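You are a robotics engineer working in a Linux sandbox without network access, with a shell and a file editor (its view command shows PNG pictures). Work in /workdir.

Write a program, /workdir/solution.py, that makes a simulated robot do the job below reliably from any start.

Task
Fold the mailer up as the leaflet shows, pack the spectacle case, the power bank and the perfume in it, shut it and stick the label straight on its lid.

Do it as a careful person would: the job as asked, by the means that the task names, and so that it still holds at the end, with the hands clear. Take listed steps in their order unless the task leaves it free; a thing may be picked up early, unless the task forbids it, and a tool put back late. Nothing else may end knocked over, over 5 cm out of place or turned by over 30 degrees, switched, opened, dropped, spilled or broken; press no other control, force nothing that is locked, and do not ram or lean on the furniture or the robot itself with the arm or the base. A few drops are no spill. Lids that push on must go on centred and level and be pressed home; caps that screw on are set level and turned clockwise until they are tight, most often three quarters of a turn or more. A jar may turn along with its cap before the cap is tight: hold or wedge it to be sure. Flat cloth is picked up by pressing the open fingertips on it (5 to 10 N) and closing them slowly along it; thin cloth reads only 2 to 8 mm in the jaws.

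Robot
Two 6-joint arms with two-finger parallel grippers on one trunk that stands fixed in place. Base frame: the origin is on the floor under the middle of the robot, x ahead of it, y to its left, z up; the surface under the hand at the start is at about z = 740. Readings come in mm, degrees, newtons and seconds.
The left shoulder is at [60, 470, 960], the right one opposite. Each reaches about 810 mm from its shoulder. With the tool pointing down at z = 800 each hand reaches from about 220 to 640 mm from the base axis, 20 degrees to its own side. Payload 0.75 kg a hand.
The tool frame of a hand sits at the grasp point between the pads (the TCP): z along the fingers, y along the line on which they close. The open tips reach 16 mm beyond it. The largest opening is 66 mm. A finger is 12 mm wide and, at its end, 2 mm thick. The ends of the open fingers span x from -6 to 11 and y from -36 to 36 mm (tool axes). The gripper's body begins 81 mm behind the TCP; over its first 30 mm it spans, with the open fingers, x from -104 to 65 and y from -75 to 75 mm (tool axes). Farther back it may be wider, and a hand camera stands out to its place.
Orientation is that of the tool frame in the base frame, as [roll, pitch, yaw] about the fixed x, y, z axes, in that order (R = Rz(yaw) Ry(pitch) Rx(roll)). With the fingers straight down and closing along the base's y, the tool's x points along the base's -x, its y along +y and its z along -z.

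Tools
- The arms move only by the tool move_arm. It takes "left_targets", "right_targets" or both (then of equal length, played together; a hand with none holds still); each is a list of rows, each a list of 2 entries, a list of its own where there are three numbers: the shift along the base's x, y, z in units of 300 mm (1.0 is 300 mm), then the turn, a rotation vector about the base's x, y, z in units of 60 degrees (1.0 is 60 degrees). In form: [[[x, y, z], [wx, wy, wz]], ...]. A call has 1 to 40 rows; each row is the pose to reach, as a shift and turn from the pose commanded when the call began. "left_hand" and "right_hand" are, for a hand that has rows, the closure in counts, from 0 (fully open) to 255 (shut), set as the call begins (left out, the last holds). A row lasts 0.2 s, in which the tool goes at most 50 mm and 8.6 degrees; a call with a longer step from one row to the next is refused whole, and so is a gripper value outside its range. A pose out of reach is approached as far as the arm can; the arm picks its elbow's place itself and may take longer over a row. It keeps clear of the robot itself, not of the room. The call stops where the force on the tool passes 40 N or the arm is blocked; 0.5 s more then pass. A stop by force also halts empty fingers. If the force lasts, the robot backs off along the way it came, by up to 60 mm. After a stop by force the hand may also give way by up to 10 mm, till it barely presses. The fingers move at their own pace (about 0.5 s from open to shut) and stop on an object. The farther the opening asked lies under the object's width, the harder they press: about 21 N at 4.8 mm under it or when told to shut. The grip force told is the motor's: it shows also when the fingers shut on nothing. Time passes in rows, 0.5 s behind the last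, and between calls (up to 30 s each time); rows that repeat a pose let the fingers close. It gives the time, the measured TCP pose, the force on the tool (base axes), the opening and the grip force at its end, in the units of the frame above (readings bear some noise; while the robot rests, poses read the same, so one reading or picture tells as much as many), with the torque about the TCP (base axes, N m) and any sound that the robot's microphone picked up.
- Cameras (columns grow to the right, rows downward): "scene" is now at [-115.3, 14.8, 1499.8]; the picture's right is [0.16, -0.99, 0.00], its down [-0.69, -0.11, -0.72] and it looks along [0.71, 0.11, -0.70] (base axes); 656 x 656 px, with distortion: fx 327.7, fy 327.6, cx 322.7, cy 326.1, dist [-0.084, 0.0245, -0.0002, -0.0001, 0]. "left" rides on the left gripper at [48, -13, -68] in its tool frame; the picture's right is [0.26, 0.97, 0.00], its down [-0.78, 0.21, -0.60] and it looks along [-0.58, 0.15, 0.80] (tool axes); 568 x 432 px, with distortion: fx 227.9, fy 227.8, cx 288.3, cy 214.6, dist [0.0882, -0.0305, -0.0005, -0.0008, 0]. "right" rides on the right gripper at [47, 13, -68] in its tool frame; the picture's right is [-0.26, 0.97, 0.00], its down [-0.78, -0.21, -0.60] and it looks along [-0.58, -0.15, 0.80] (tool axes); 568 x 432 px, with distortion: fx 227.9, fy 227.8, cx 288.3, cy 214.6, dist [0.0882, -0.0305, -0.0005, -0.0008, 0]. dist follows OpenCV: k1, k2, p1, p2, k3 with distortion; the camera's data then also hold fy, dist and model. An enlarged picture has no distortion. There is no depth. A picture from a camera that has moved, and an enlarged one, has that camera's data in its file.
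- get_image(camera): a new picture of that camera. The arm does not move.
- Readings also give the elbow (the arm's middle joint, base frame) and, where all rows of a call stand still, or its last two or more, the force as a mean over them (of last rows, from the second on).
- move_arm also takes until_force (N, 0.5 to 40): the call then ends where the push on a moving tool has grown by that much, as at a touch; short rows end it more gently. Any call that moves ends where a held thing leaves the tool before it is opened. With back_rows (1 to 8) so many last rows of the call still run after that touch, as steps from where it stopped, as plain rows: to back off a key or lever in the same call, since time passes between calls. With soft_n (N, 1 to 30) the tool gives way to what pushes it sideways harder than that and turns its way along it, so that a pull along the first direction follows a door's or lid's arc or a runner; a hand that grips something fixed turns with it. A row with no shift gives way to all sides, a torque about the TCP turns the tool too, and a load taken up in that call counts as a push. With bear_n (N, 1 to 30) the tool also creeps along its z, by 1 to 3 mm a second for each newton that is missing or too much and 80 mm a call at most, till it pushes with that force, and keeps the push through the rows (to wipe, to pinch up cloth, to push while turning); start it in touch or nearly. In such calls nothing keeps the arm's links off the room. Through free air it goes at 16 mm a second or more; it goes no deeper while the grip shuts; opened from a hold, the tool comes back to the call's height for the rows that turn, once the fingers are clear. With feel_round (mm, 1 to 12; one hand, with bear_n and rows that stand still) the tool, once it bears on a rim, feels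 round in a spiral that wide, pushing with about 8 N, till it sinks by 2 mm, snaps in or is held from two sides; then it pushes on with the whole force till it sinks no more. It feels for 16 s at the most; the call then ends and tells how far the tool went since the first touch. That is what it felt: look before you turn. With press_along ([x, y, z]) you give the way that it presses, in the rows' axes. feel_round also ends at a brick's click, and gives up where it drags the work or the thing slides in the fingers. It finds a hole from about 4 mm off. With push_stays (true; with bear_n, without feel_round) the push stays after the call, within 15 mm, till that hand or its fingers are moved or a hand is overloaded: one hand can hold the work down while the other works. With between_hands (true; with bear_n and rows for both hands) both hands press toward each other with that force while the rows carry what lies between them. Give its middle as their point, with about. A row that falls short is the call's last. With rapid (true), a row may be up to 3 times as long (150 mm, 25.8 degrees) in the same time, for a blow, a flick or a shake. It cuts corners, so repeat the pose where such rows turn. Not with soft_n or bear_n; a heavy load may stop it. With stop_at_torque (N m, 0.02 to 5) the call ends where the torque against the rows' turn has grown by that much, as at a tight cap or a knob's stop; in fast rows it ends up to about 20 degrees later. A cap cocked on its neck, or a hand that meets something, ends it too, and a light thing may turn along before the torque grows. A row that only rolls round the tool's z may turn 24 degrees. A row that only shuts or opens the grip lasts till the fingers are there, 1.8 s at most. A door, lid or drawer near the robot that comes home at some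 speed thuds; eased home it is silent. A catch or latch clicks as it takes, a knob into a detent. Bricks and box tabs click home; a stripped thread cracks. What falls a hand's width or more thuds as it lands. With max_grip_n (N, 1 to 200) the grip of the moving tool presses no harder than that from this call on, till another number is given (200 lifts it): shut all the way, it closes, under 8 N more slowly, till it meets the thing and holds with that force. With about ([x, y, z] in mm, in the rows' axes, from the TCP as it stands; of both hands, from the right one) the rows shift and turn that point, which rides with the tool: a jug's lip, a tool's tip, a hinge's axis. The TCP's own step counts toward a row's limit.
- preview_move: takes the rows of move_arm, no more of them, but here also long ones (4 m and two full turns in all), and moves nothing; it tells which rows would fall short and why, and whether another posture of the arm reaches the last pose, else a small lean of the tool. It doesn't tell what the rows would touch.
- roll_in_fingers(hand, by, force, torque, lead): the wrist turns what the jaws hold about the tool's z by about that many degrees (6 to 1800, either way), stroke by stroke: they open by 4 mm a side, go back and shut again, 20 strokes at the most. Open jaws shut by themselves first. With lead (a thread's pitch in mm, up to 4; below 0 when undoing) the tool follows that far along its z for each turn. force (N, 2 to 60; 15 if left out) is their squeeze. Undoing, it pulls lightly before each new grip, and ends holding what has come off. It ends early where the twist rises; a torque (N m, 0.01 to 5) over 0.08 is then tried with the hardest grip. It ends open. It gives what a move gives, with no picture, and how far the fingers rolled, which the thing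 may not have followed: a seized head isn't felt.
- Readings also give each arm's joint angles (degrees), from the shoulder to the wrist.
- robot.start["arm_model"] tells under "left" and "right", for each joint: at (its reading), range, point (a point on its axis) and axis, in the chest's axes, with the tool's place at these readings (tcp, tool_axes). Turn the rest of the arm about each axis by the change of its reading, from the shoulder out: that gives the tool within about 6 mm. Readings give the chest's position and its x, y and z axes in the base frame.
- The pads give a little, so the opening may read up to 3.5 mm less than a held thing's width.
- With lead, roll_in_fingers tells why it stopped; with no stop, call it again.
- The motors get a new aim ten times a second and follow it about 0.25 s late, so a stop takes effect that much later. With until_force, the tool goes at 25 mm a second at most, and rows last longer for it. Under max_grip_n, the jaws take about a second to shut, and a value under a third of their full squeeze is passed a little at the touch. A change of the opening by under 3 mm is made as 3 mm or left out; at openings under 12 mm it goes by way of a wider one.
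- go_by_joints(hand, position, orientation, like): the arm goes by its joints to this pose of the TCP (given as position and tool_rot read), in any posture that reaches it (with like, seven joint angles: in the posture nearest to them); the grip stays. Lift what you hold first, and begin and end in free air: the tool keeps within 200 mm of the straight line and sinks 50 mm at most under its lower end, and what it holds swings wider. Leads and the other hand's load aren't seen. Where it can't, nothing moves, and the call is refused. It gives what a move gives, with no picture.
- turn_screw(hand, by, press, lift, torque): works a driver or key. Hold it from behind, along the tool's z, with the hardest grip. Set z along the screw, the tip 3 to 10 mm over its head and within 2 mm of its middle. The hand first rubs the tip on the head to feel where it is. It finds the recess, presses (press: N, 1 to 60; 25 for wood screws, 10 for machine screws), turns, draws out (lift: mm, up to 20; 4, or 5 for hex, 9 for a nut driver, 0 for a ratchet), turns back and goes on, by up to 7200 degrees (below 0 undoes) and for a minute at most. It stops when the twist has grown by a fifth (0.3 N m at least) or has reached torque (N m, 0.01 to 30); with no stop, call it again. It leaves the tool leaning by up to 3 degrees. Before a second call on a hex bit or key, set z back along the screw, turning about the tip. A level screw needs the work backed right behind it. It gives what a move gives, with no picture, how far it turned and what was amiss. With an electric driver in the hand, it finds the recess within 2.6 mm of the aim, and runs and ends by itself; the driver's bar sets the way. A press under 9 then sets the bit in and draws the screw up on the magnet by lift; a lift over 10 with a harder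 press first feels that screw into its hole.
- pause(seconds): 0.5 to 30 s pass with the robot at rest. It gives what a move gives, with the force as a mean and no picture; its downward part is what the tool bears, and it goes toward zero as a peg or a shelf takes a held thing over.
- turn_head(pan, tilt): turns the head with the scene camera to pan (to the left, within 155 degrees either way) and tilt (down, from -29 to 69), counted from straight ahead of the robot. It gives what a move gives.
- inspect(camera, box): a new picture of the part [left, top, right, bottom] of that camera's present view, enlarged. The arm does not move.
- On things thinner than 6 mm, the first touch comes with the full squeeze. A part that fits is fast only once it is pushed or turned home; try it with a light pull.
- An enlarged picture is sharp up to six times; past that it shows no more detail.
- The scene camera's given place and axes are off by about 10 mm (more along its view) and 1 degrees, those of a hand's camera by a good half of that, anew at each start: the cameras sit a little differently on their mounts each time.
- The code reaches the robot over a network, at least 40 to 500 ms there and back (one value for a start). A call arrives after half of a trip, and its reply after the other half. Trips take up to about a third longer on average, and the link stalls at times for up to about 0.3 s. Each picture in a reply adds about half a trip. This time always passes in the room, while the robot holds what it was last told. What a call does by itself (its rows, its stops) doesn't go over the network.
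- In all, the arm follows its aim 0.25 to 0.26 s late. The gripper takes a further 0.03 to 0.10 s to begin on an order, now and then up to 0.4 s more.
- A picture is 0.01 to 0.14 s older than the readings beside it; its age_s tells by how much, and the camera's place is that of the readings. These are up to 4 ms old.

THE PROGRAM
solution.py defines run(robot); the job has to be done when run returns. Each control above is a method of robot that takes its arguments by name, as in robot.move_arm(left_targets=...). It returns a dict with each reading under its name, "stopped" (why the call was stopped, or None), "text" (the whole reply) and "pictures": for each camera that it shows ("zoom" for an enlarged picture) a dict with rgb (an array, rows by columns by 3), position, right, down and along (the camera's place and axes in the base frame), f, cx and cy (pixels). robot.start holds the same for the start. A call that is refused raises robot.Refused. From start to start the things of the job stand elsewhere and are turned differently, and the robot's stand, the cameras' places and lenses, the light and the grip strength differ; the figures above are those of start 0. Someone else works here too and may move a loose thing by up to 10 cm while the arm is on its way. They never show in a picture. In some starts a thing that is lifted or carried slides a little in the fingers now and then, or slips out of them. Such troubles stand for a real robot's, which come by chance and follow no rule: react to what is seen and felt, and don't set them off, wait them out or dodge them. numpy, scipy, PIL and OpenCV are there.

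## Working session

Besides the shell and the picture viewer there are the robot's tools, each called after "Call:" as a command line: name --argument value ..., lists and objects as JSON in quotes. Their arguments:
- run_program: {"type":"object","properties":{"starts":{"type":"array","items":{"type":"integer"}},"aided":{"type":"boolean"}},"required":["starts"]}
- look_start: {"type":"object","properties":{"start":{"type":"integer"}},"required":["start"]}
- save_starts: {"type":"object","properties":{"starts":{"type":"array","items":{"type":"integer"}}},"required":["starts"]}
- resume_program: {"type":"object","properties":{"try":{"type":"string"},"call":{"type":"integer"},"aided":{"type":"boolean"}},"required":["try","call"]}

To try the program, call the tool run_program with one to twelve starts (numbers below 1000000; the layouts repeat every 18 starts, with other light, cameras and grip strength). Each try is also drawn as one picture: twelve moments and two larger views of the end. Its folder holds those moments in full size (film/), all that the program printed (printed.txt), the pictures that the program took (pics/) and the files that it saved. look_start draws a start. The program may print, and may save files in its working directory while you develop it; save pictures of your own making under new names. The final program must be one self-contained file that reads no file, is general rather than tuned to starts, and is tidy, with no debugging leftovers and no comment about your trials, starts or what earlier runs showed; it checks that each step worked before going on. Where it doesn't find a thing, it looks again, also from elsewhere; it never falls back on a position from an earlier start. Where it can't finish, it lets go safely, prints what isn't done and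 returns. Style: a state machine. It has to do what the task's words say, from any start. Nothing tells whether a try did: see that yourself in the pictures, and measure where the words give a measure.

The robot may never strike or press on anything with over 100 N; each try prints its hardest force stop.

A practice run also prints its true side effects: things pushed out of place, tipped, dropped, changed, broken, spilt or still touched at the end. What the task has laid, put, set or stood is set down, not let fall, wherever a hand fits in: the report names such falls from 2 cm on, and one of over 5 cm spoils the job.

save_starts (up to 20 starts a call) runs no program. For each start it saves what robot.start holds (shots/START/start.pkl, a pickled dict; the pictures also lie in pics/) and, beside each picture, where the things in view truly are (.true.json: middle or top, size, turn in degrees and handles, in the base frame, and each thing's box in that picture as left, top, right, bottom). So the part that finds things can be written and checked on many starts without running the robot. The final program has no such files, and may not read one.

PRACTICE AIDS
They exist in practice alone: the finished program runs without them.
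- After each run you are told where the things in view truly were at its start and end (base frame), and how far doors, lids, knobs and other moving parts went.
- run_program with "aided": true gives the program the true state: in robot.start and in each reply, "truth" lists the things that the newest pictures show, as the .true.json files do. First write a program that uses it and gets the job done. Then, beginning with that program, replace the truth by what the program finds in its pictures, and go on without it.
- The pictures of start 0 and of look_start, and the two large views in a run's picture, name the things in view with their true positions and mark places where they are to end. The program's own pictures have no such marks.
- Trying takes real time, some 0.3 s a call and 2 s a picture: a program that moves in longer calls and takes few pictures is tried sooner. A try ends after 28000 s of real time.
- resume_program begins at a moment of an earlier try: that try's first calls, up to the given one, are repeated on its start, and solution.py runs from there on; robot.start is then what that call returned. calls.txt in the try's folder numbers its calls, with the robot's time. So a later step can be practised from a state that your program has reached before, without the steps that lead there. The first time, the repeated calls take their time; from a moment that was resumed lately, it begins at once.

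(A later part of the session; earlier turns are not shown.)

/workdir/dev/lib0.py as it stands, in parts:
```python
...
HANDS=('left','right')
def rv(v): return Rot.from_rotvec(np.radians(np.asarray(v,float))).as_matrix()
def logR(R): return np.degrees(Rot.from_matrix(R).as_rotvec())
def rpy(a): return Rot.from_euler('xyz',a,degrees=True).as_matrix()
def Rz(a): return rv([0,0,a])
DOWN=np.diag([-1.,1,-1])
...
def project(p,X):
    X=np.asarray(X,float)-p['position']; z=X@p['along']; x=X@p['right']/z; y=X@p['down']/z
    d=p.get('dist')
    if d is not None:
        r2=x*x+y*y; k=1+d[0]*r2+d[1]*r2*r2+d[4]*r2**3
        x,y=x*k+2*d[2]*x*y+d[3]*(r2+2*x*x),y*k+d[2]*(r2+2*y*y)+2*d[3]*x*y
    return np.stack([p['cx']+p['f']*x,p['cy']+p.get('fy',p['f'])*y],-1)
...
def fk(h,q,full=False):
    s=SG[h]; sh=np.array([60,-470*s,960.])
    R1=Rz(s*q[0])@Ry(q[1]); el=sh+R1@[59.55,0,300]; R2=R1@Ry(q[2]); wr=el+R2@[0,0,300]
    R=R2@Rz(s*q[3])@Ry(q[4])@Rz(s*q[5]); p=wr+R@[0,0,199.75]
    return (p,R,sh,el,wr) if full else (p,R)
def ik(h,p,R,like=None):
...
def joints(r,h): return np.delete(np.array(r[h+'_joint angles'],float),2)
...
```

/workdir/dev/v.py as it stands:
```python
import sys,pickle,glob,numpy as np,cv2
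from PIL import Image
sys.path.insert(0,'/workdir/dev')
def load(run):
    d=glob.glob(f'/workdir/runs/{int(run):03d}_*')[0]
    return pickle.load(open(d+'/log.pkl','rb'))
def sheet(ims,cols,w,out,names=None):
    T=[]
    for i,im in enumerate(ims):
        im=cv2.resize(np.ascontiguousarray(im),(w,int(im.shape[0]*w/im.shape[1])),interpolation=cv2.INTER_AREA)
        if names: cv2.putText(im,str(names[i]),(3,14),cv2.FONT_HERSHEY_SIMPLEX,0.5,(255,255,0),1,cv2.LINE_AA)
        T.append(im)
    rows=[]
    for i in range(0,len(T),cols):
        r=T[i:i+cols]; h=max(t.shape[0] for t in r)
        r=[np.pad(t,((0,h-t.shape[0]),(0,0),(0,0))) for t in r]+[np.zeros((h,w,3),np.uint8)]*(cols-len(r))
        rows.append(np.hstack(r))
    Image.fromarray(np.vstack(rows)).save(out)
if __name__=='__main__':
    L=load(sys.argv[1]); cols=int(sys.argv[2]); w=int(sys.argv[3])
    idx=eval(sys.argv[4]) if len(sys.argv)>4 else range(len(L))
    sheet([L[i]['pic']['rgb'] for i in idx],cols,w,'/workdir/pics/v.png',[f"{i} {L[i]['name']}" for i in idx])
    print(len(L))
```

Call:
run_program --starts '[8,14]' --aided true

```text
start 8: the program ran to its end; ended at 200 s after 140 calls; force stops 0; side effects: none; picture: runs/009_start8/film.png
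truly, at the start (base frame, mm): mailer middle [331.0, 29.0, 741.0], turned -85.0 degrees; spectacle case middle [365.0, 404.0, 753.0], turned -94.0 degrees; mailer inside top [335.0, 29.0, 743.0], turned -85.0 degrees; power bank middle [522.0, 293.0, 750.0], turned -154.0 degrees; perfume middle [411.0, 292.0, 753.0], turned -17.0 degrees; label middle [397.0, -391.0, 815.0], turned -86.0 degrees; mailer left inner wall middle [315.0, 227.0, 741.0], turned to 0.0 degrees (shut 90.0, open 0.0); mailer right front ear middle [251.0, -99.0, 741.0], turned to -0.0 degrees (shut 90.0, open 0.0); mailer right outer wall middle [341.0, -101.0, 741.0], turned to -0.0 degrees (shut 90.0, open 0.0); mailer left wall top middle [318.0, 193.0, 741.0], turned to 0.0 degrees (shut 90.0, open 0.0); mailer front wall middle [241.0, 21.0, 741.0], turned to 0.0 degrees (shut 90.0, open 0.0); mailer left back ear middle [410.0, 156.0, 741.0], turned to 0.0 degrees (shut 90.0, open 0.0); mailer right wall top middle [343.0, -136.0, 741.0], turned to 0.0 degrees (shut 90.0, open 0.0); mailer left lid wing middle [501.0, 153.0, 741.0], turned to 0.0 degrees (shut 90.0, open 0.0); mailer right inner wall middle [346.0, -170.0, 741.0], turned to 0.0 degrees (shut 90.0, open 0.0); mailer left outer wall middle [320.0, 158.0, 741.0], turned to -0.0 degrees (shut 90.0, open 0.0)
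truly, at the end (base frame, mm): mailer middle [332.0, 32.0, 742.0], turned -86.0 degrees; spectacle case middle [365.0, 404.0, 753.0], turned -94.0 degrees; mailer inside top [336.0, 32.0, 743.0], turned -86.0 degrees; power bank middle [522.0, 293.0, 750.0], turned -154.0 degrees; perfume middle [411.0, 292.0, 753.0], turned -17.0 degrees; label middle [397.0, -391.0, 815.0], turned -86.0 degrees; label feeder middle [447.0, -388.0, 777.0], turned -86.0 degrees; mailer left inner wall middle [317.0, 230.0, 742.0], turned to -0.0 degrees (shut 90.0, open 0.0); mailer left wall top middle [319.0, 196.0, 742.0], turned to -0.0 degrees (shut 90.0, open 0.0); mailer left outer wall middle [322.0, 161.0, 742.0], turned to 0.0 degrees (shut 90.0, open 0.0); mailer right inner wall middle [347.0, -167.0, 742.0], turned to 0.0 degrees (shut 90.0, open 0.0); mailer left back ear middle [412.0, 159.0, 742.0], turned to 0.0 degrees (shut 90.0, open 0.0); mailer left front ear middle [234.0, 146.0, 742.0], turned to 0.0 degrees (shut 90.0, open 0.0); facecloth middle [353.0, 734.0, 761.0], its own corners [[367.0, 730.0, 742.0], [345.0, 637.0, 743.0], [307.0, 608.0, 744.0], [319.0, 866.0, 743.0]], 29% lying open; mailer right wall top middle [344.0, -133.0, 742.0], turned to 0.0 degrees (shut 90.0, open 0.0)
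truly, parts that move: mailer left inner wall turns from 90 (shut) to 0 (open) degrees: 0 at the start, 0 to 0 on the way, -0 at the end; mailer right front ear turns from 90 (shut) to 0 (open) degrees: -0 at the start, -0 to -0 on the way, 0 at the end; mailer right outer wall turns from 90 (shut) to 0 (open) degrees: -0 at the start, -0 to -0 on the way, 0 at the end; mailer left wall top turns from 90 (shut) to 0 (open) degrees: 0 at the start, 0 to 0 on the way, -0 at the end; mailer front wall turns from 90 (shut) to 0 (open) degrees: 0 at the start, 0 to 0 on the way, 0 at the end; mailer left back ear turns from 90 (shut) to 0 (open) degrees: 0 at the start, 0 to 0 on the way, 0 at the end; mailer right wall top turns from 90 (shut) to 0 (open) degrees: 0 at the start, 0 to 0 on the way, 0 at the end; mailer left lid wing turns from 90 (shut) to 0 (open) degrees: 0 at the start, 0 to 0 on the way, 0 at the end
[0, 0, -5] t=161.0 l p [326.4  80.6 756.8] e [ 0.6 -1.2  4.9] er [-0.2 -0.6 -0.3] F [-2.2  3.6  6.7] gap 0.0
[0, 0, -10] t=162.5 l p [327.2  78.8 756.5] e [ 1.4 -3.   9.6] er [-0.7 -0.7 -0.2] F [-5.   5.7 12.5] gap 0.0
[6, 0, -10] t=164.0 l p [329.7  75.9 756.4] e [-2.1 -5.9  9.5] er [-0.8 -0.7 -0.7] F [-4.9  4.7 11.3] gap 0.0
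[-6, 0, -10] t=165.4 l p [329.5  75.8 756.4] e [ 9.7 -6.   9.5] er [-1.4 -0.9  0.6] F [ 3.6 -3.6  8.3] gap 0.0
[0, 6, -10] t=167.0 l p [328.7  77.7 756.3] e [  2.9 -10.1   9.4] er [-1.3 -0.8  0.1] F [ 1.4 -2.4  8.1] gap 0.0
[0, -6, -10] t=168.4 l p [330.5  74.4 756.4] e [ 4.7 -1.4  9.5] er [-0.9 -0.5  0.2] F [-2.7  5.5 11.9] gap 0.0
[0, 0, -10] t=170.0 l p [330.5  74.1 756.3] e [ 4.7 -7.7  9.4] er [-1.2 -0.9 -0.1] F [ 1.1 -0.8  8.9] gap 0.0
[0, 0, -5] t=171.5 l p [329.4  75.6 756.5] e [ 3.6 -6.2  4.6] er [-0.8 -0.6 -0. ] F [ 2.8 -3.5  4. ] gap 0.0
[0, 0, 0] t=172.9 l p [327.2  78.9 756.8] e [ 1.4 -2.9 -0.1] er [-0.1 -0.3 -0.1] F [ 0.9 -3.   1. ] gap 0.0
[0, 0, -5] t=183.9 r p [332.  -11.4 762.1] e [-0.1  0.2  5.2] er [ 0.1 -0.1  0.1] F [-2.7 -3.4  3.8] gap 0.0
[0, 0, -10] t=185.4 r p [332.9  -9.1 761.8] e [0.8 2.5 9.9] er [ 0.6 -0.2  0.2] F [-3.3 -5.3  9.5] gap 0.0
[6, 0, -10] t=186.9 r p [335.2  -6.  761.5] e [-2.9  5.6  9.6] er [ 0.8 -0.3  0.7] F [-5.1 -5.7 10.4] gap 0.0
[-6, 0, -10] t=188.4 r p [335.3  -6.2 761.5] e [9.2 5.4 9.6] er [ 1.2 -0.5 -0.6] F [3.7 4.  6.9] gap 0.0
[0, 6, -10] t=189.8 r p [335.9  -4.1 761.5] e [3.8 1.5 9.6] er [ 0.7 -0.5 -0.1] F [-3.5 -5.5 10.9] gap 0.0
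[0, -6, -10] t=191.4 r p [334.4  -7.8 761.6] e [2.3 9.8 9.7] er [ 1.2 -0.4  0.1] F [2.6 5.5 6. ] gap 0.0
[0, 0, -10] t=192.8 r p [334.2  -7.9 761.6] e [2.1 3.7 9.7] er [ 1.  -0.4  0. ] F [-2.8 -3.3  9.2] gap 0.0
[0, 0, -5] t=194.3 r p [334.2  -7.9 761.6] e [2.1 3.7 4.7] er [ 0.6 -0.3 -0.1] F [-0.5  1.7  5.1] gap 0.0
[0, 0, 0] t=195.8 r p [333.5  -9.3 761.8] e [ 1.4  2.3 -0.1] er [ 0.1 -0.1  0.1] F [0.9 1.5 0.9] gap 0.0

start 14: the program ran to its end; ended at 160 s after 140 calls; force stops 0; side effects: none; picture: runs/009_start14/film.png
truly, at the start (base frame, mm): mailer middle [314.0, 44.0, 741.0], turned -90.0 degrees; spectacle case middle [255.0, 351.0, 753.0], turned 158.0 degrees; mailer inside top [318.0, 44.0, 743.0], turned -90.0 degrees; power bank middle [389.0, 314.0, 750.0], turned -65.0 degrees; perfume middle [465.0, 435.0, 753.0], turned 62.0 degrees; label middle [266.0, -387.0, 815.0], turned -79.0 degrees; mailer right outer wall middle [315.0, -86.0, 741.0], turned to -0.0 degrees (shut 90.0, open 0.0); mailer right back ear middle [405.0, -76.0, 741.0], turned to 0.0 degrees (shut 90.0, open 0.0); mailer right wall top middle [316.0, -121.0, 741.0], turned to 0.0 degrees (shut 90.0, open 0.0); mailer back wall middle [405.0, 45.0, 741.0], turned to -0.0 degrees (shut 90.0, open 0.0); mailer left inner wall middle [313.0, 243.0, 741.0], turned to 0.0 degrees (shut 90.0, open 0.0); mailer right inner wall middle [316.0, -155.0, 741.0], turned to 0.0 degrees (shut 90.0, open 0.0); mailer right front ear middle [226.0, -78.0, 741.0], turned to -0.0 degrees (shut 90.0, open 0.0); mailer left wall top middle [313.0, 209.0, 741.0], turned to 0.0 degrees (shut 90.0, open 0.0); mailer right lid wing middle [495.0, -65.0, 741.0],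 turned to 0.0 degrees (shut 90.0, open 0.0); mailer front wall middle [224.0, 43.0, 741.0], turned to 0.0 degrees (shut 90.0, open 0.0)
truly, at the end (base frame, mm): mailer middle [316.0, 37.0, 742.0], turned -90.0 degrees; spectacle case middle [255.0, 351.0, 753.0], turned 158.0 degrees; mailer inside top [320.0, 37.0, 743.0], turned -90.0 degrees; power bank middle [389.0, 314.0, 750.0], turned -65.0 degrees; perfume middle [465.0, 435.0, 753.0], turned 62.0 degrees; label middle [266.0, -387.0, 815.0], turned -79.0 degrees; label feeder middle [315.0, -378.0, 777.0], turned -79.0 degrees; mailer left inner wall middle [314.0, 236.0, 742.0], turned to -0.0 degrees (shut 90.0, open 0.0); mailer left wall top middle [315.0, 202.0, 742.0], turned to 0.0 degrees (shut 90.0, open 0.0); mailer left outer wall middle [315.0, 167.0, 742.0], turned to -0.0 degrees (shut 90.0, open 0.0); mailer right inner wall middle [318.0, -162.0, 742.0], turned to -0.0 degrees (shut 90.0, open 0.0); mailer left front ear middle [226.0, 157.0, 742.0], turned to 0.0 degrees (shut 90.0, open 0.0); facecloth middle [303.0, 734.0, 761.0], its own corners [[317.0, 730.0, 742.0], [295.0, 637.0, 743.0], [257.0, 608.0, 744.0], [269.0, 866.0, 743.0]], 29% lying open; mailer left back ear middle [404.0, 159.0, 742.0], turned to 0.1 degrees (shut 90.0, open 0.0); mailer right wall top middle [317.0, -128.0, 742.0], turned to -0.0 degrees (shut 90.0, open 0.0); basket middle [505.0, 685.0, 756.0], turned -90.0 degrees
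truly, parts that move: mailer right outer wall turns from 90 (shut) to 0 (open) degrees: -0 at the start, -0 to -0 on the way, 0 at the end; mailer right back ear turns from 90 (shut) to 0 (open) degrees: 0 at the start, 0 to 0.1 on the way, 0.1 at the end; mailer right wall top turns from 90 (shut) to 0 (open) degrees: 0 at the start, 0 to 0 on the way, -0 at the end; mailer back wall turns from 90 (shut) to 0 (open) degrees: -0 at the start, -0 to -0 on the way, -0 at the end; mailer left inner wall turns from 90 (shut) to 0 (open) degrees: 0 at the start, 0 to 0 on the way, -0 at the end; mailer right inner wall turns from 90 (shut) to 0 (open) degrees: 0 at the start, 0 to 0 on the way, -0 at the end; mailer right front ear turns from 90 (shut) to 0 (open) degrees: -0 at the start, -0 to -0 on the way, 0 at the end; mailer left wall top turns from 90 (shut) to 0 (open) degrees: 0 at the start, 0 to 0 on the way, 0 at the end
[0, 0, -5] t=127.1 l p [313.2  95.6 764.9] e [ 0.4 -0.4  5.2] er [-0.2 -0.6 -0.5] F [-2.6  2.8  6.6] gap 0.0
[0, 0, -10] t=128.3 l p [315.4  93.1 764.9] e [ 2.6 -2.9 10.2] er [-1.  -0.6 -0.4] F [-5.2  7.3 17.4] gap 0.0
[6, 0, -10] t=129.5 l p [317.1  90.9 764.7] e [-1.7 -5.1 10. ] er [-1.1 -0.6 -1.1] F [-6.   6.3 16.9] gap 0.0
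[-6, 0, -10] t=130.7 l p [317.4  91.2 764.9] e [10.6 -4.8 10.2] er [-1.5 -0.7  0.4] F [ 4.7 -3.1  7.9] gap 0.0
[0, 6, -10] t=131.9 l p [316.   93.1 765. ] e [ 3.2 -8.9 10.3] er [-1.4 -0.8 -0.4] F [ 0.3 -4.   7.7] gap 0.0
[0, -6, -10] t=133.1 l p [317.3  89.5 764.6] e [ 4.5 -0.5  9.9] er [-1.1 -0.4 -0.2] F [-4.2  6.3 13.4] gap 0.0
[0, 0, -10] t=134.3 l p [317.5  89.3 764.7] e [ 4.7 -6.7 10. ] er [-1.3 -0.7 -0.5] F [-0.1  1.3 10.7] gap 0.0
[0, 0, -5] t=135.6 l p [316.8  90.1 764.8] e [ 4.  -5.9  5.1] er [-0.9 -0.4 -0.4] F [ 1.3 -2.8  4.8] gap 0.0
[0, 0, 0] t=136.8 l p [315.   92.8 764.8] e [ 2.2 -3.2  0.1] er [-0.4 -0.2 -0.6] F [ 2.1 -3.3  1. ] gap 0.0
[0, 0, -5] t=147.0 r p [312.5  -1.7 754.1] e [1.1 0.9 5.3] er [0.4 0.  0.1] F [0.7 0.4 1.9] gap 0.0
[0, 0, -10] t=148.3 r p [313.1  -0.8 753.5] e [1.7 1.8 9.7] er [ 0.7 -0.2  0.2] F [-1.5 -3.4  7.3] gap 0.0
[6, 0, -10] t=149.5 r p [314.6   1.  753.5] e [-2.8  3.6  9.7] er [ 0.8 -0.3  0.4] F [-4.8 -4.5  9.9] gap 0.0
[-6, 0, -10] t=150.7 r p [314.    0.5 753.5] e [8.6 3.1 9.7] er [ 1.1 -0.5 -0.6] F [3.6 4.5 5.7] gap 0.0
[0, 6, -10] t=151.9 r p [315.4   3.3 753.5] e [ 4.  -0.1  9.7] er [ 0.7 -0.4 -0.5] F [-3.2 -6.2  9.6] gap 0.0
[0, -6, -10] t=153.1 r p [313.7  -0.4 753.7] e [2.3 8.2 9.9] er [ 1.2 -0.6  0. ] F [2.9 4.8 5.5] gap 0.0
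[0, 0, -10] t=154.3 r p [313.7  -0.4 753.7] e [2.3 2.2 9.9] er [ 0.8 -0.4 -0.3] F [-3.  -5.9  9. ] gap 0.0
[0, 0, -5] t=155.5 r p [313.7  -0.4 753.8] e [2.3 2.2 5. ] er [ 0.5 -0.2 -0.4] F [-1.   0.   5.6] gap 0.0
[0, 0, 0] t=156.7 r p [313.3  -0.9 753.9] e [1.9 1.7 0.1] er [ 0.3 -0.3 -0.1] F [1.7 2.2 1.2] gap 0.0
```

```bash
cd /workdir; cat >> dev/lib0.py <<'EOF'
def jac(h,q):
    p,R=fk(h,q); J=np.zeros((6,6))
    for i in range(6):
        d=np.zeros(6); d[i]=1e-3; p2,R2=fk(h,q+d)
        J[:3,i]=(p2-p)/np.radians(1e-3)/1000; J[3:,i]=logR(R2@R.T)/1e-3
    return J
EOF
cat > dev/t4.py <<'EOF'
from lib0 import *
np.set_printoptions(precision=2,suppress=True,linewidth=200)
for d in ('009_start8','009_start14'):
  C=pickle.load(open(f'../runs/{d}/calls.pkl','rb'))
  for h in HANDS:
    E=[];T=[];free=[];D=[]; prev=None
    for c in C:
        r=c['r']; q=joints(r,h); 
        if prev is not None and np.allclose(prev[0],c['cmd'][h][0]): continue
        prev=c['cmd'][h]
        if r['stopped']: continue
        q=ik(h,np.array(r[h+'_position']),rpy(r[h+'_tool_rot']),q)
        qc=ik(h,*c['cmd'][h],q)
        tau=jac(h,q).T@np.r_[r[h+'_force'],r[h+'_moment']]
        if len(E): D.append(np.sign(qc-qp))
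        else: D.append(np.zeros(6))
        qp=qc
        E.append(qc-q);T.append(tau); free.append(r[h+'_finger_gap']>10)
    E=np.array(E);T=np.array(T);free=np.array(free);D=np.array(D)
    print(d,h)
    k=[np.polyfit(np.radians(E[:,i]),-T[:,i],1) for i in range(6)]
    print('  kp',np.array([x[0] for x in k]),'off',np.array([x[1] for x in k]),'res',np.array([np.std(np.polyval(k[i],np.radians(E[:,i]))+T[:,i]) for i in range(6)]))
    f=[np.polyfit(D[free,i],E[free,i],1) for i in range(6)]
    print('  lag deg',np.array([x[0] for x in f]),'bias',np.array([x[1] for x in f]),'res',np.array([np.std(np.polyval(f[i],D[free,i])-E[free,i]) for i in range(6)]))
EOF
cd dev; python3 t4.py
```

```text
009_start8 left
  kp [ 15.56  52.78  68.18   1.61 -24.51  -0.3 ] off [ 0.01  0.74  0.68 -0.1  -0.12 -0.01] res [0.3  1.57 0.88 0.22 0.52 0.04]
  lag deg [0.08 0.84 0.53 0.19 0.3  0.2 ] bias [-0.02 -0.   -0.34  0.33 -0.03 -0.45] res [0.43 0.46 0.67 1.2  0.79 1.17]
009_start8 right
  kp [  6.45  18.82  50.13  -4.24 -10.41   0.16] off [-0.18  0.49  0.49 -0.09 -0.33 -0.01] res [0.36 1.81 1.13 0.2  0.79 0.03]
  lag deg [-0.04  0.57  0.66  0.05  0.21 -0.13] bias [ 0.22  0.29 -0.97 -0.58 -0.18  0.34] res [0.35 0.64 1.11 0.89 1.07 0.79]
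009_start14 left
  kp [ 14.14  72.74  78.62  -2.68 -16.76  -0.04] off [-0.04  0.88  0.44 -0.07 -0.28 -0.01] res [0.32 1.65 0.68 0.23 0.58 0.03]
  lag deg [0.17 0.82 0.61 0.12 0.35 0.05] bias [ 0.06 -0.24 -0.2   0.06 -0.05 -0.16] res [0.34 0.35 0.55 0.89 0.63 0.86]
009_start14 right
  kp [ 18.83  37.54  58.79  -0.7  -12.86  -0.78] off [ 0.02  0.3   0.62 -0.04 -0.09 -0.  ] res [0.32 1.55 1.13 0.18 0.78 0.03]
  lag deg [ 0.02  0.76  0.62  0.18  0.11 -0.28] bias [ 0.01  0.35 -0.64  0.08 -0.14 -0.23] res [0.38 0.43 0.74 0.92 0.73 0.51]
```

```bash
cd /workdir; cat > dev/t4.py <<'EOF'
from lib0 import *
from scipy.optimize import least_squares
np.set_printoptions(precision=2,suppress=True,linewidth=200)
for d,s in (('009_start8',8),('009_start14',14)):
  C=pickle.load(open(f'../runs/{d}/calls.pkl','rb'))
  st=pickle.load(open(f'../shots/{s}/start.pkl','rb'))
  for h in HANDS:
    R0=rpy(st[h+'_tool_rot'])
    rows=[]; prev=None
    for c in C:
        r=c['r']
        if prev is not None and np.allclose(prev[0],c['cmd'][h][0]): continue
        if r[h+'_finger_gap']<10: break
        q=ik(h,np.array(r[h+'_position']),rpy(r[h+'_tool_rot']),joints(r,h))
        if prev is not None:
            # direction of the last bit of travel
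            p1,R1=c['cmd'][h]; p0,Rp=prev; w=logR(R1@Rp.T)
            dq=ik(h,p1,R1,q)-ik(h,p0+(p1-p0)*0.85,rv(w*0.85)@Rp,q)
            rows.append((c['cmd'][h],q,dq,jac(h,q).T@np.r_[r[h+'_force'],r[h+'_moment']]))
        prev=c['cmd'][h]
    def E(x): return np.array([ik(h,c[0]+x[:3],c[1]@R0.T@DOWN@rv(x[3:6]),q)-q for c,q,dq,t in rows])
    D=np.array([np.clip(r[2],-1,1) for r in rows]); T=np.array([r[3] for r in rows])
    def res(x):
        e=E(x); return np.concatenate([ (e[:,i]-np.polyval(np.polyfit(D[:,i],e[:,i],1),D[:,i])) for i in range(6)])
    x=least_squares(res,np.zeros(6),diff_step=None,x_scale=1).x
    e=E(x); print(d,h,'offset',x,'startpos',np.array(st[h+'_position'])+x[:3])
    f=[np.polyfit(D[:,i],e[:,i],1) for i in range(6)]
    print('  lag',np.array([k[0] for k in f]),'bias',np.array([k[1] for k in f]),'res',np.std(res(x).reshape(6,-1),1))
    k=[np.polyfit(np.radians(e[:,i]),-T[:,i],1) for i in range(6)]
    print('  kp',np.array([y[0] for y in k]),'off',np.array([y[1] for y in k]),'res',np.array([np.std(np.polyval(k[i],np.radians(e[:,i]))+T[:,i]) for i in range(6)]))
    if h=='left' and s==8: print(np.c_[D[:,1:3],e[:,1:3],T[:,1:3]][:12])
EOF
cd dev; python3 t4.py
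```

```text
009_start8 left offset [ -0.18  -0.88   6.58   0.33  -0.21 -12.73] startpos [ 435.52  389.42 1001.18]
  lag [0.15 0.71 0.41 0.45 0.28 0.25] bias [ 0.2  -1.1  -0.3   0.25 -0.04 12.87] res [0.16 0.35 0.28 0.24 0.23 0.28]
  kp [ 33.59  16.66  82.96  -2.78 -58.55  -0.68] off [-0.16  0.19  0.53 -0.02  0.05  0.15] res [0.3  0.3  0.68 0.11 0.51 0.02]
[[ 1.    1.    0.05  0.02 -0.61 -0.76]
 [ 1.   -1.    0.14 -1.22 -0.55  0.42]
 [ 1.   -1.   -0.4  -0.75 -0.01  1.12]
 [-1.    1.   -1.54 -0.19 -0.01 -1.16]
 [ 1.   -1.   -0.6  -0.43  0.16  1.1 ]
 [-1.    1.   -1.68  0.04  0.14 -1.37]
 [ 1.    0.12 -0.37 -0.06 -0.45 -0.18]
 [ 1.   -1.   -0.52 -0.78  0.15  0.94]
 [ 0.35 -1.   -0.81 -0.2   0.09  1.12]
 [-1.    1.   -1.55  0.07  0.45 -1.24]
 [ 1.   -1.   -0.26 -1.29  0.31  1.13]
 [ 1.   -1.   -0.33 -0.66 -0.25  1.  ]]
009_start8 right offset [ 0.27 -1.06  8.86 -0.29 -0.09 -2.48] startpos [ 280.97  -65.76 1083.36]
  lag [0.05 0.69 0.63 0.31 0.31 0.26] bias [-0.09 -1.07 -0.41  0.06  0.02 -2.28] res [0.15 0.4  0.3  0.27 0.22 0.28]
  kp [ 18.56  -7.62 106.14   4.6  -37.47  -1.23] off [-0.12 -0.51  0.66  0.03 -0.24 -0.05] res [0.37 0.47 0.71 0.1  0.91 0.02]
009_start14 left offset [ 0.8   1.32  6.25 -0.   -0.28 -1.02] startpos [340.8  318.42 996.25]
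  lag [0.12 0.7  0.43 0.34 0.36 0.12] bias [-0.12 -1.3  -0.13  0.07  0.13  1.09] res [0.14 0.39 0.28 0.18 0.23 0.24]
  kp [  2.13  11.36  92.33  -2.51 -34.34  -0.85] off [-0.01  0.03  0.07  0.02  0.04  0.01] res [0.26 0.29 0.45 0.12 0.54 0.02]
009_start14 right offset [-0.58  1.55  8.72 -0.28 -0.11 13.49] startpos [348.82 -40.75 981.12]
  lag [0.03 0.72 0.34 0.37 0.16 0.23] bias [ 0.13 -0.87 -0.39  0.19 -0.18 13.71] res [0.12 0.42 0.36 0.18 0.32 0.21]
  kp [ 16.89   2.79 107.7    3.8   25.83  -1.01] off [-0.   -0.3   0.59  0.02 -0.01  0.24] res [0.33 0.36 0.91 0.13 0.9  0.03]
```

```bash
cd /workdir; cat > dev/t5.py <<'EOF'
from v import *
from lib0 import *
L=load(4)
S=4
X0,X1,Y0,Y1=-130,302,-5,240
ys,xs=np.meshgrid(Y1-np.arange(int((Y1-Y0)*S))/S,X1-np.arange(int((X1-X0)*S))/S)
c=np.array([314.3,44,742.6]); R=Rz(0.45)
# similarity from the first rectification: slots and hinge crossings
px=np.array([[407,640],[409,790],[842,630],[844,779],[617,414],[617,138.5]],float)
src=np.c_[310-px[:,1]/2.4,250-px[:,0]/2.4]
ctr=src[:4].mean(0); ang=np.degrees(np.arctan2(*( (src[0]+src[1]-src[2]-src[3])[::-1])))-90
print(ctr,ang,[(Rz(-ang)[:2,:2]@(p-ctr)).round(1) for p in src])
outs=[]
for sgn in (1,-1):
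    Q=np.stack([xs,ys*sgn],-1)@Rz(ang)[:2,:2].T+ctr
    P=np.concatenate([Q,0*Q[...,:1]],-1)@R.T+c
    out=np.zeros(xs.shape+(3,),np.uint8)
    for i in range(1,5):
        p=L[i]['pic']; u=project(p,P).astype(np.float32)
        im=cv2.remap(p['rgb'],u[...,0],u[...,1],cv2.INTER_CUBIC)
        ok=(u.min(-1)>1)&(u.max(-1)<654); out[ok]=im[ok]
    outs.append(out)
    f=cv2.GaussianBlur(out,(0,0),1).astype(float); m=((f[...,0]-f[...,2])>35)&(f[...,0]>110)
    cs=max(cv2.findContours(m.astype(np.uint8),cv2.RETR_EXTERNAL,cv2.CHAIN_APPROX_NONE)[0],key=cv2.contourArea)
    ap=cv2.approxPolyDP(cs,2.5,True)[:,0]
    print([(round(X1-v/S,1),round(Y1-u/S,1)) for u,v in ap.tolist()])
L=load(3) if False else None
EOF
cd dev; python3 t5.py; python3 - <<'EOF'
import json,numpy as np,cv2
from PIL import Image
from lib0 import *
p={k:(np.array(v) if isinstance(v,list) else v) for k,v in json.load(open('../runs/003_start0/pics/008_zoom.json')).items()}
rgb=np.array(Image.open('../runs/003_start0/pics/008_zoom.png').convert('RGB'))
S=3;X0,X1,Y0,Y1=-150,80,-180,180
ys,xs=np.meshgrid(Y1-np.arange(int((Y1-Y0)*S))/S,X1-np.arange(int((X1-X0)*S))/S)
P=np.stack([xs,ys,0*xs],-1)@Rz(4.8).T+[344,144,742.6]
u=project(p,P).astype(np.float32); out=cv2.remap(rgb,u[...,0],u[...,1],cv2.INTER_CUBIC)
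f=cv2.GaussianBlur(out,(0,0),1).astype(float); m=((f[...,0]-f[...,2])>45)&(f[...,0]>110)
cs,hi=cv2.findContours(m.astype(np.uint8),cv2.RETR_CCOMP,cv2.CHAIN_APPROX_NONE)
for c in cs:
    if 300<cv2.contourArea(c)<3000: (u,v),sz,a=cv2.minAreaRect(c); print('slot',X1-v/S,Y1-u/S,np.array(sz)/S)
ap=cv2.approxPolyDP(max(cs,key=cv2.contourArea),2.5,True)[:,0]
print([(round(X1-v/S,1),round(Y1-u/S,1)) for u,v in ap.tolist()])
EOF
```

```text
[ 14.3 -10.6] 1.3827330710976753 [array([31.3, 90.3]), array([-31.3,  91. ]), array([ 31., -91.]), array([-31. , -90.3]), array([123.3,   0.6]), array([238. ,  -2.2])]
[(296.2, -4.8), (295.8, 58.5), (293.8, 66.8), (289.2, 73.0), (281.5, 78.0), (274.0, 79.5), (239.0, 79.8), (238.2, 84.0), (237.0, 85.2), (231.5, 85.5), (212.0, 137.5), (175.2, 138.2), (165.5, 133.5), (147.0, 120.8), (137.2, 111.5), (130.8, 103.0), (126.8, 94.0), (125.5, 86.2), (123.5, 85.8), (122.8, 86.5), (122.8, 92.2), (120.0, 94.5), (118.2, 122.5), (105.0, 146.2), (103.8, 147.2), (66.5, 147.2), (62.8, 143.5), (62.5, 94.2), (60.2, 94.0), (59.0, 97.5), (60.8, 102.5), (60.8, 156.8), (60.2, 159.2), (57.0, 159.5), (56.0, 160.5), (53.5, 224.8), (43.8, 225.2), (41.0, 227.8), (39.0, 226.5), (24.0, 226.5), (23.0, 228.0), (21.8, 228.0), (20.0, 225.8), (16.8, 225.2), (-18.5, 225.5), (-21.0, 228.2), (-22.5, 226.8), (-38.5, 226.8), (-39.8, 228.2), (-43.0, 225.5), (-52.2, 225.5), (-55.5, 160.5), (-59.8, 159.8), (-59.8, 102.5), (-58.5, 98.2), (-59.2, 95.2), (-61.5, 94.8), (-62.2, 95.5), (-61.8, 144.0), (-66.0, 148.0), (-92.0, 147.8), (-93.8, -4.8)]
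[(296.0, -4.8), (296.2, 63.5), (294.0, 72.0), (289.0, 78.8), (281.5, 83.0), (275.0, 84.2), (240.0, 83.8), (239.0, 84.5), (239.0, 87.5), (238.0, 89.0), (232.0, 89.5), (212.5, 141.8), (175.8, 141.5), (161.2, 133.5), (148.2, 124.0), (137.5, 113.8), (131.5, 105.8), (127.0, 95.8), (126.0, 88.8), (124.0, 87.8), (123.0, 89.0), (122.8, 94.8), (120.2, 96.5), (118.8, 124.8), (105.2, 148.5), (103.5, 149.5), (67.5, 149.0), (63.0, 145.0), (62.8, 95.2), (60.0, 95.0), (59.2, 99.2), (61.0, 104.0), (60.5, 160.8), (56.2, 161.8), (55.8, 187.8), (53.8, 223.8), (52.8, 227.8), (43.0, 227.5), (41.0, 230.0), (38.5, 228.5), (25.0, 228.2), (22.8, 228.8), (23.0, 230.0), (21.8, 230.0), (19.8, 227.5), (-19.2, 226.8), (-21.8, 229.2), (-23.2, 227.8), (-39.2, 227.5), (-40.0, 229.2), (-43.5, 226.2), (-52.2, 226.2), (-53.2, 225.5), (-56.2, 160.2), (-60.5, 159.0), (-60.2, 101.8), (-59.0, 97.8), (-60.2, 93.5), (-62.5, 94.2), (-62.2, 143.0), (-66.5, 147.2), (-93.8, 147.0), (-95.2, 146.0), (-93.5, -4.8)]
slot -32.16666666666667 -92.83333333333331 [ 6.3 26.3]
slot -30.5 94.83333333333333 [ 6.3 26.3]
slot 30.666666666666664 -93.0 [ 6. 26.]
slot 32.333333333333336 94.5 [ 5.7 26. ]
[(58.3, 180.0), (-55.0, 180.0), (-55.3, 168.0), (-59.7, 165.0), (-60.0, 107.0), (-58.7, 101.3), (-60.0, 98.0), (-63.3, 99.3), (-62.0, 149.7), (-65.7, 153.7), (-103.7, 154.3), (-105.7, 152.7), (-116.0, 133.3), (-122.7, 57.7), (-123.0, 13.7), (-118.3, 11.7), (-113.3, 7.0), (-112.0, 0.7), (-113.7, -4.7), (-117.3, -8.7), (-122.3, -10.0), (-123.3, -12.3), (-124.3, -93.3), (-122.0, -97.7), (-120.3, -125.3), (-105.7, -151.3), (-68.3, -151.0), (-64.3, -146.7), (-64.7, -97.3), (-62.0, -96.0), (-60.3, -100.3), (-62.0, -105.7), (-62.3, -162.3), (-57.7, -165.7), (-57.7, -179.7), (54.7, -179.7), (54.7, -166.0), (59.7, -162.0), (60.3, -105.3), (58.3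, -101.0), (59.7, -96.3), (62.7, -97.3), (62.3, -148.0), (67.3, -151.7), (80.0, -151.7), (80.0, 153.7), (69.3, 153.3), (65.0, 149.3), (64.7, 100.3), (63.0, 97.7), (61.0, 98.7), (60.3, 101.3), (62.7, 106.7), (63.0, 163.7), (61.7, 166.0), (58.0, 167.7)]
```

```bash
cd /workdir
cat > dev/vis0.py <<'EOF'
from scipy.optimize import least_squares
from scipy.ndimage import map_coordinates
HALF=[(-121.5,12),(-121.5,94),(-119.6,96),(-118,124),(-104,148),(-66.5,148),(-62.3,144),None,(-60.3,150),(-60.3,160),None,(-56,162),(-53,226),(-44,226),None,(-18,226),(18,226),None,(44,226),(53,226),(56,162),None,
 (62.3,144),(66.5,148),(104,148),(118,124),(119.6,98),None,(128,99),(130.5,104),(137,112.7),(147,122.4),(161,132),(174.5,140),(211.5,140),(231,87.5),None,(240,82),(274,82),(281,80.5),(288,76),(293,69),(295,61),(295,0)]
def outline(step=6):
    P=[];N=[]
    segs=[(a,b) for a,b in zip(HALF,HALF[1:]) if a and b]
    for x0 in (-43.5,18.5):
        r=[(x0,88.3),(x0+25,88.3),(x0+25,93),(x0,93)]
        segs+=[(r[0],r[1]),(r[2],r[3])]
    for a,b in segs:
        a=np.array(a,float);b=np.array(b,float);l=np.linalg.norm(b-a);n=max(1,int(l/step));d=(b-a)/l
        for t in (np.arange(n)+.5)/n:
            for s in (1,-1):
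                P.append([(a+t*(b-a))[0],s*(a+t*(b-a))[1],2.7]);N.append([-d[1],s*d[0],0])
    return np.array(P),np.array(N)
def chroma(rgb,blur=0.8):
    f=cv2.GaussianBlur(rgb.astype(np.float32),(0,0),blur)
    return (f[...,0]-f[...,2])/(f[...,0]+f[...,2]+40),f.mean(-1)
def find_edges(p,maps,P,N,reach):
    C,V=maps; u=project(p,P); n=project(p,P+N*0.5)-u
    t=project(p,P+np.cross(N,[0,0,1])*0.5)-u; t/=np.linalg.norm(t,axis=1,keepdims=True)+1e-9
    n=n-t*(n*t).sum(1,keepdims=True); n/=np.linalg.norm(n,axis=1,keepdims=True)+1e-9
    s=np.arange(-reach-6,reach+6.01,0.5); g=u[:,None]+n[:,None]*s[None,:,None]
    c=map_coordinates(C,[g[...,1],g[...,0]],order=1,cval=np.nan); v=map_coordinates(V,[g[...,1],g[...,0]],order=1,cval=np.nan)
    d=c[:,10:-14]-c[:,14:-10]; d=np.where((v[:,24:]>55)&(v[:,:-24]>45),d,0); d=np.nan_to_num(d)
    k=np.argmax(d*(1-0.3*np.abs(s[12:-12])/reach),1); i=np.arange(len(k)); w=d[i,k]
    a=d[i,np.maximum(k-1,0)];b=d[i,np.minimum(k+1,d.shape[1]-1)]; off=s[12:-12][k]+0.25*np.clip((a-b)/(a+b-2*w-1e-9),-1,1)
    z=(P-p['position'])@p['along']; rad=np.linalg.norm(P-p['position'],axis=1)
    ok=(w>0.035)&(z>0.45*rad)
    return ok,u+n*off[:,None],n
def cam_moved(p,x):
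    Q=rv(x[3:]); return dict(p,position=p['position']+x[:3],right=Q@p['right'],down=Q@p['down'],along=Q@p['along'])
def fit_cam(p,P,N,x0=np.zeros(6),reaches=(30,20,12,6,3,2),prior=(15,15,15,4,4,4)):
    maps=chroma(p['rgb']); x=x0.copy()
    for reach in reaches:
        ok,e,n=find_edges(cam_moved(p,x),maps,P,N,reach)
        f=lambda y: np.r_[((project(cam_moved(p,y),P[ok])-e[ok])*n[ok]).sum(1),(y-x0)/prior*0.5]
        r=least_squares(f,x,loss='soft_l1' if reach>10 else 'cauchy',f_scale=max(0.5,reach/6)); x=r.x
    res=r.fun[:-6]; cov=np.linalg.inv(r.jac.T@r.jac)*0.25
    return x,ok,e,np.median(np.abs(res)) if len(res) else 9,np.sqrt(np.diag(cov))
EOF
cat > dev/t6.py <<'EOF'
from v import *
exec(open('lib0.py').read()); exec(open('vis0.py').read())
P0,N0=outline()
out={}
for d in ('009_start8','009_start14'):
    L=pickle.load(open(f'../runs/{d}/log.pkl','rb'))
    T=L[1]['truth']; 
    ctr=np.array(T['mailer']['centre']); v=np.array(T['mailer left inner wall']['centre'])-T['mailer right inner wall']['centre']; a=np.degrees(np.arctan2(v[1],v[0]))-90
    c=np.r_[ctr[:2],740]; P=P0@Rz(a).T+c; N=N0@Rz(a).T
    ims=[]; recs=[]; last={}
    for l in L:
        if l['name'] not in('cal','blank'): continue
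        p=l['pic']; x,ok,e,m,sd=fit_cam(p,P,N,reaches=(45,30,20,12,6,3,2) )
        im=p['rgb'].copy()
        for u in project(p,P): 
            if np.abs(u).max()<1000: cv2.circle(im,tuple(int(t) for t in u),1,(0,0,255),-1)
        for u,o in zip(project(cam_moved(p,x),P),ok):
            if np.abs(u).max()<1000: cv2.circle(im,tuple(int(t) for t in u),2,(0,255,0) if o else (255,0,0),-1)
        ims.append(im); recs.append(dict(cam=l['cam'],x=x,n=ok.sum(),m=m,sd=sd,last=l['last'],cmd=l['cmd'],p={k:v for k,v in p.items() if k!='rgb'},P=P[ok],e=e[ok]))
    out[d]=recs
    print(d,[(r['cam'][0],int(r['n']),round(float(r['m']),2)) for r in recs])
    if d[-1]=='8': sheet(ims[1:13],4,450,'../pics/v.png')
pickle.dump(out,open('cal.pkl','wb'))
EOF
cd dev; python3 t6.py
```

```text
009_start8 [('s', 225, 0.24), ('l', 145, 0.2), ('l', 116, 0.23), ('l', 91, 0.23), ('l', 68, 0.24), ('l', 75, 0.24), ('l', 132, 0.22), ('l', 146, 0.23), ('l', 102, 0.22), ('l', 94, 0.26), ('l', 140, 0.2), ('l', 82, 0.12), ('l', 72, 0.18), ('l', 78, 0.25), ('l', 87, 0.15), ('l', 105, 0.13), ('l', 170, 0.24), ('l', 126, 0.24), ('l', 141, 0.22), ('l', 132, 0.24), ('l', 89, 0.21), ('l', 52, 0.21), ('l', 45, 0.14), ('r', 102, 0.24), ('r', 120, 0.26), ('r', 99, 0.15), ('r', 86, 0.22), ('r', 115, 0.23), ('r', 114, 0.19), ('r', 82, 0.24), ('r', 151, 0.24), ('r', 94, 0.21), ('r', 54, 0.2), ('r', 92, 0.12), ('r', 42, 0.15), ('r', 131, 0.17), ('r', 114, 0.23), ('r', 149, 0.17), ('r', 128, 0.21), ('r', 67, 0.19), ('r', 144, 0.23), ('r', 123, 0.21), ('r', 147, 0.25), ('r', 128, 0.22), ('r', 115, 0.23)]
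009_start14 [('s', 215, 0.24), ('l', 138, 0.22), ('l', 118, 0.22), ('l', 91, 0.16), ('l', 64, 0.19), ('l', 77, 0.21), ('l', 121, 0.17), ('l', 135, 0.25), ('l', 75, 0.22), ('l', 69, 0.2), ('l', 138, 0.19), ('l', 74, 0.09), ('l', 94, 0.15), ('l', 102, 0.21), ('l', 83, 0.21), ('l', 177, 0.24), ('l', 100, 0.18), ('l', 133, 0.19), ('l', 127, 0.18), ('l', 85, 0.15), ('l', 58, 0.14), ('l', 43, 0.09), ('l', 63, 0.18), ('r', 76, 0.21), ('r', 166, 0.19), ('r', 136, 0.18), ('r', 53, 0.15), ('r', 182, 0.25), ('r', 91, 0.22), ('r', 117, 0.17), ('r', 117, 0.2), ('r', 125, 0.24), ('r', 126, 0.23), ('r', 135, 0.25), ('r', 64, 0.18), ('r', 136, 0.25), ('r', 120, 0.23), ('r', 62, 0.21), ('r', 159, 0.22), ('r', 138, 0.14), ('r', 151, 0.24), ('r', 54, 0.25), ('r', 62, 0.09), ('r', 117, 0.21), ('r', 134, 0.24)]
```

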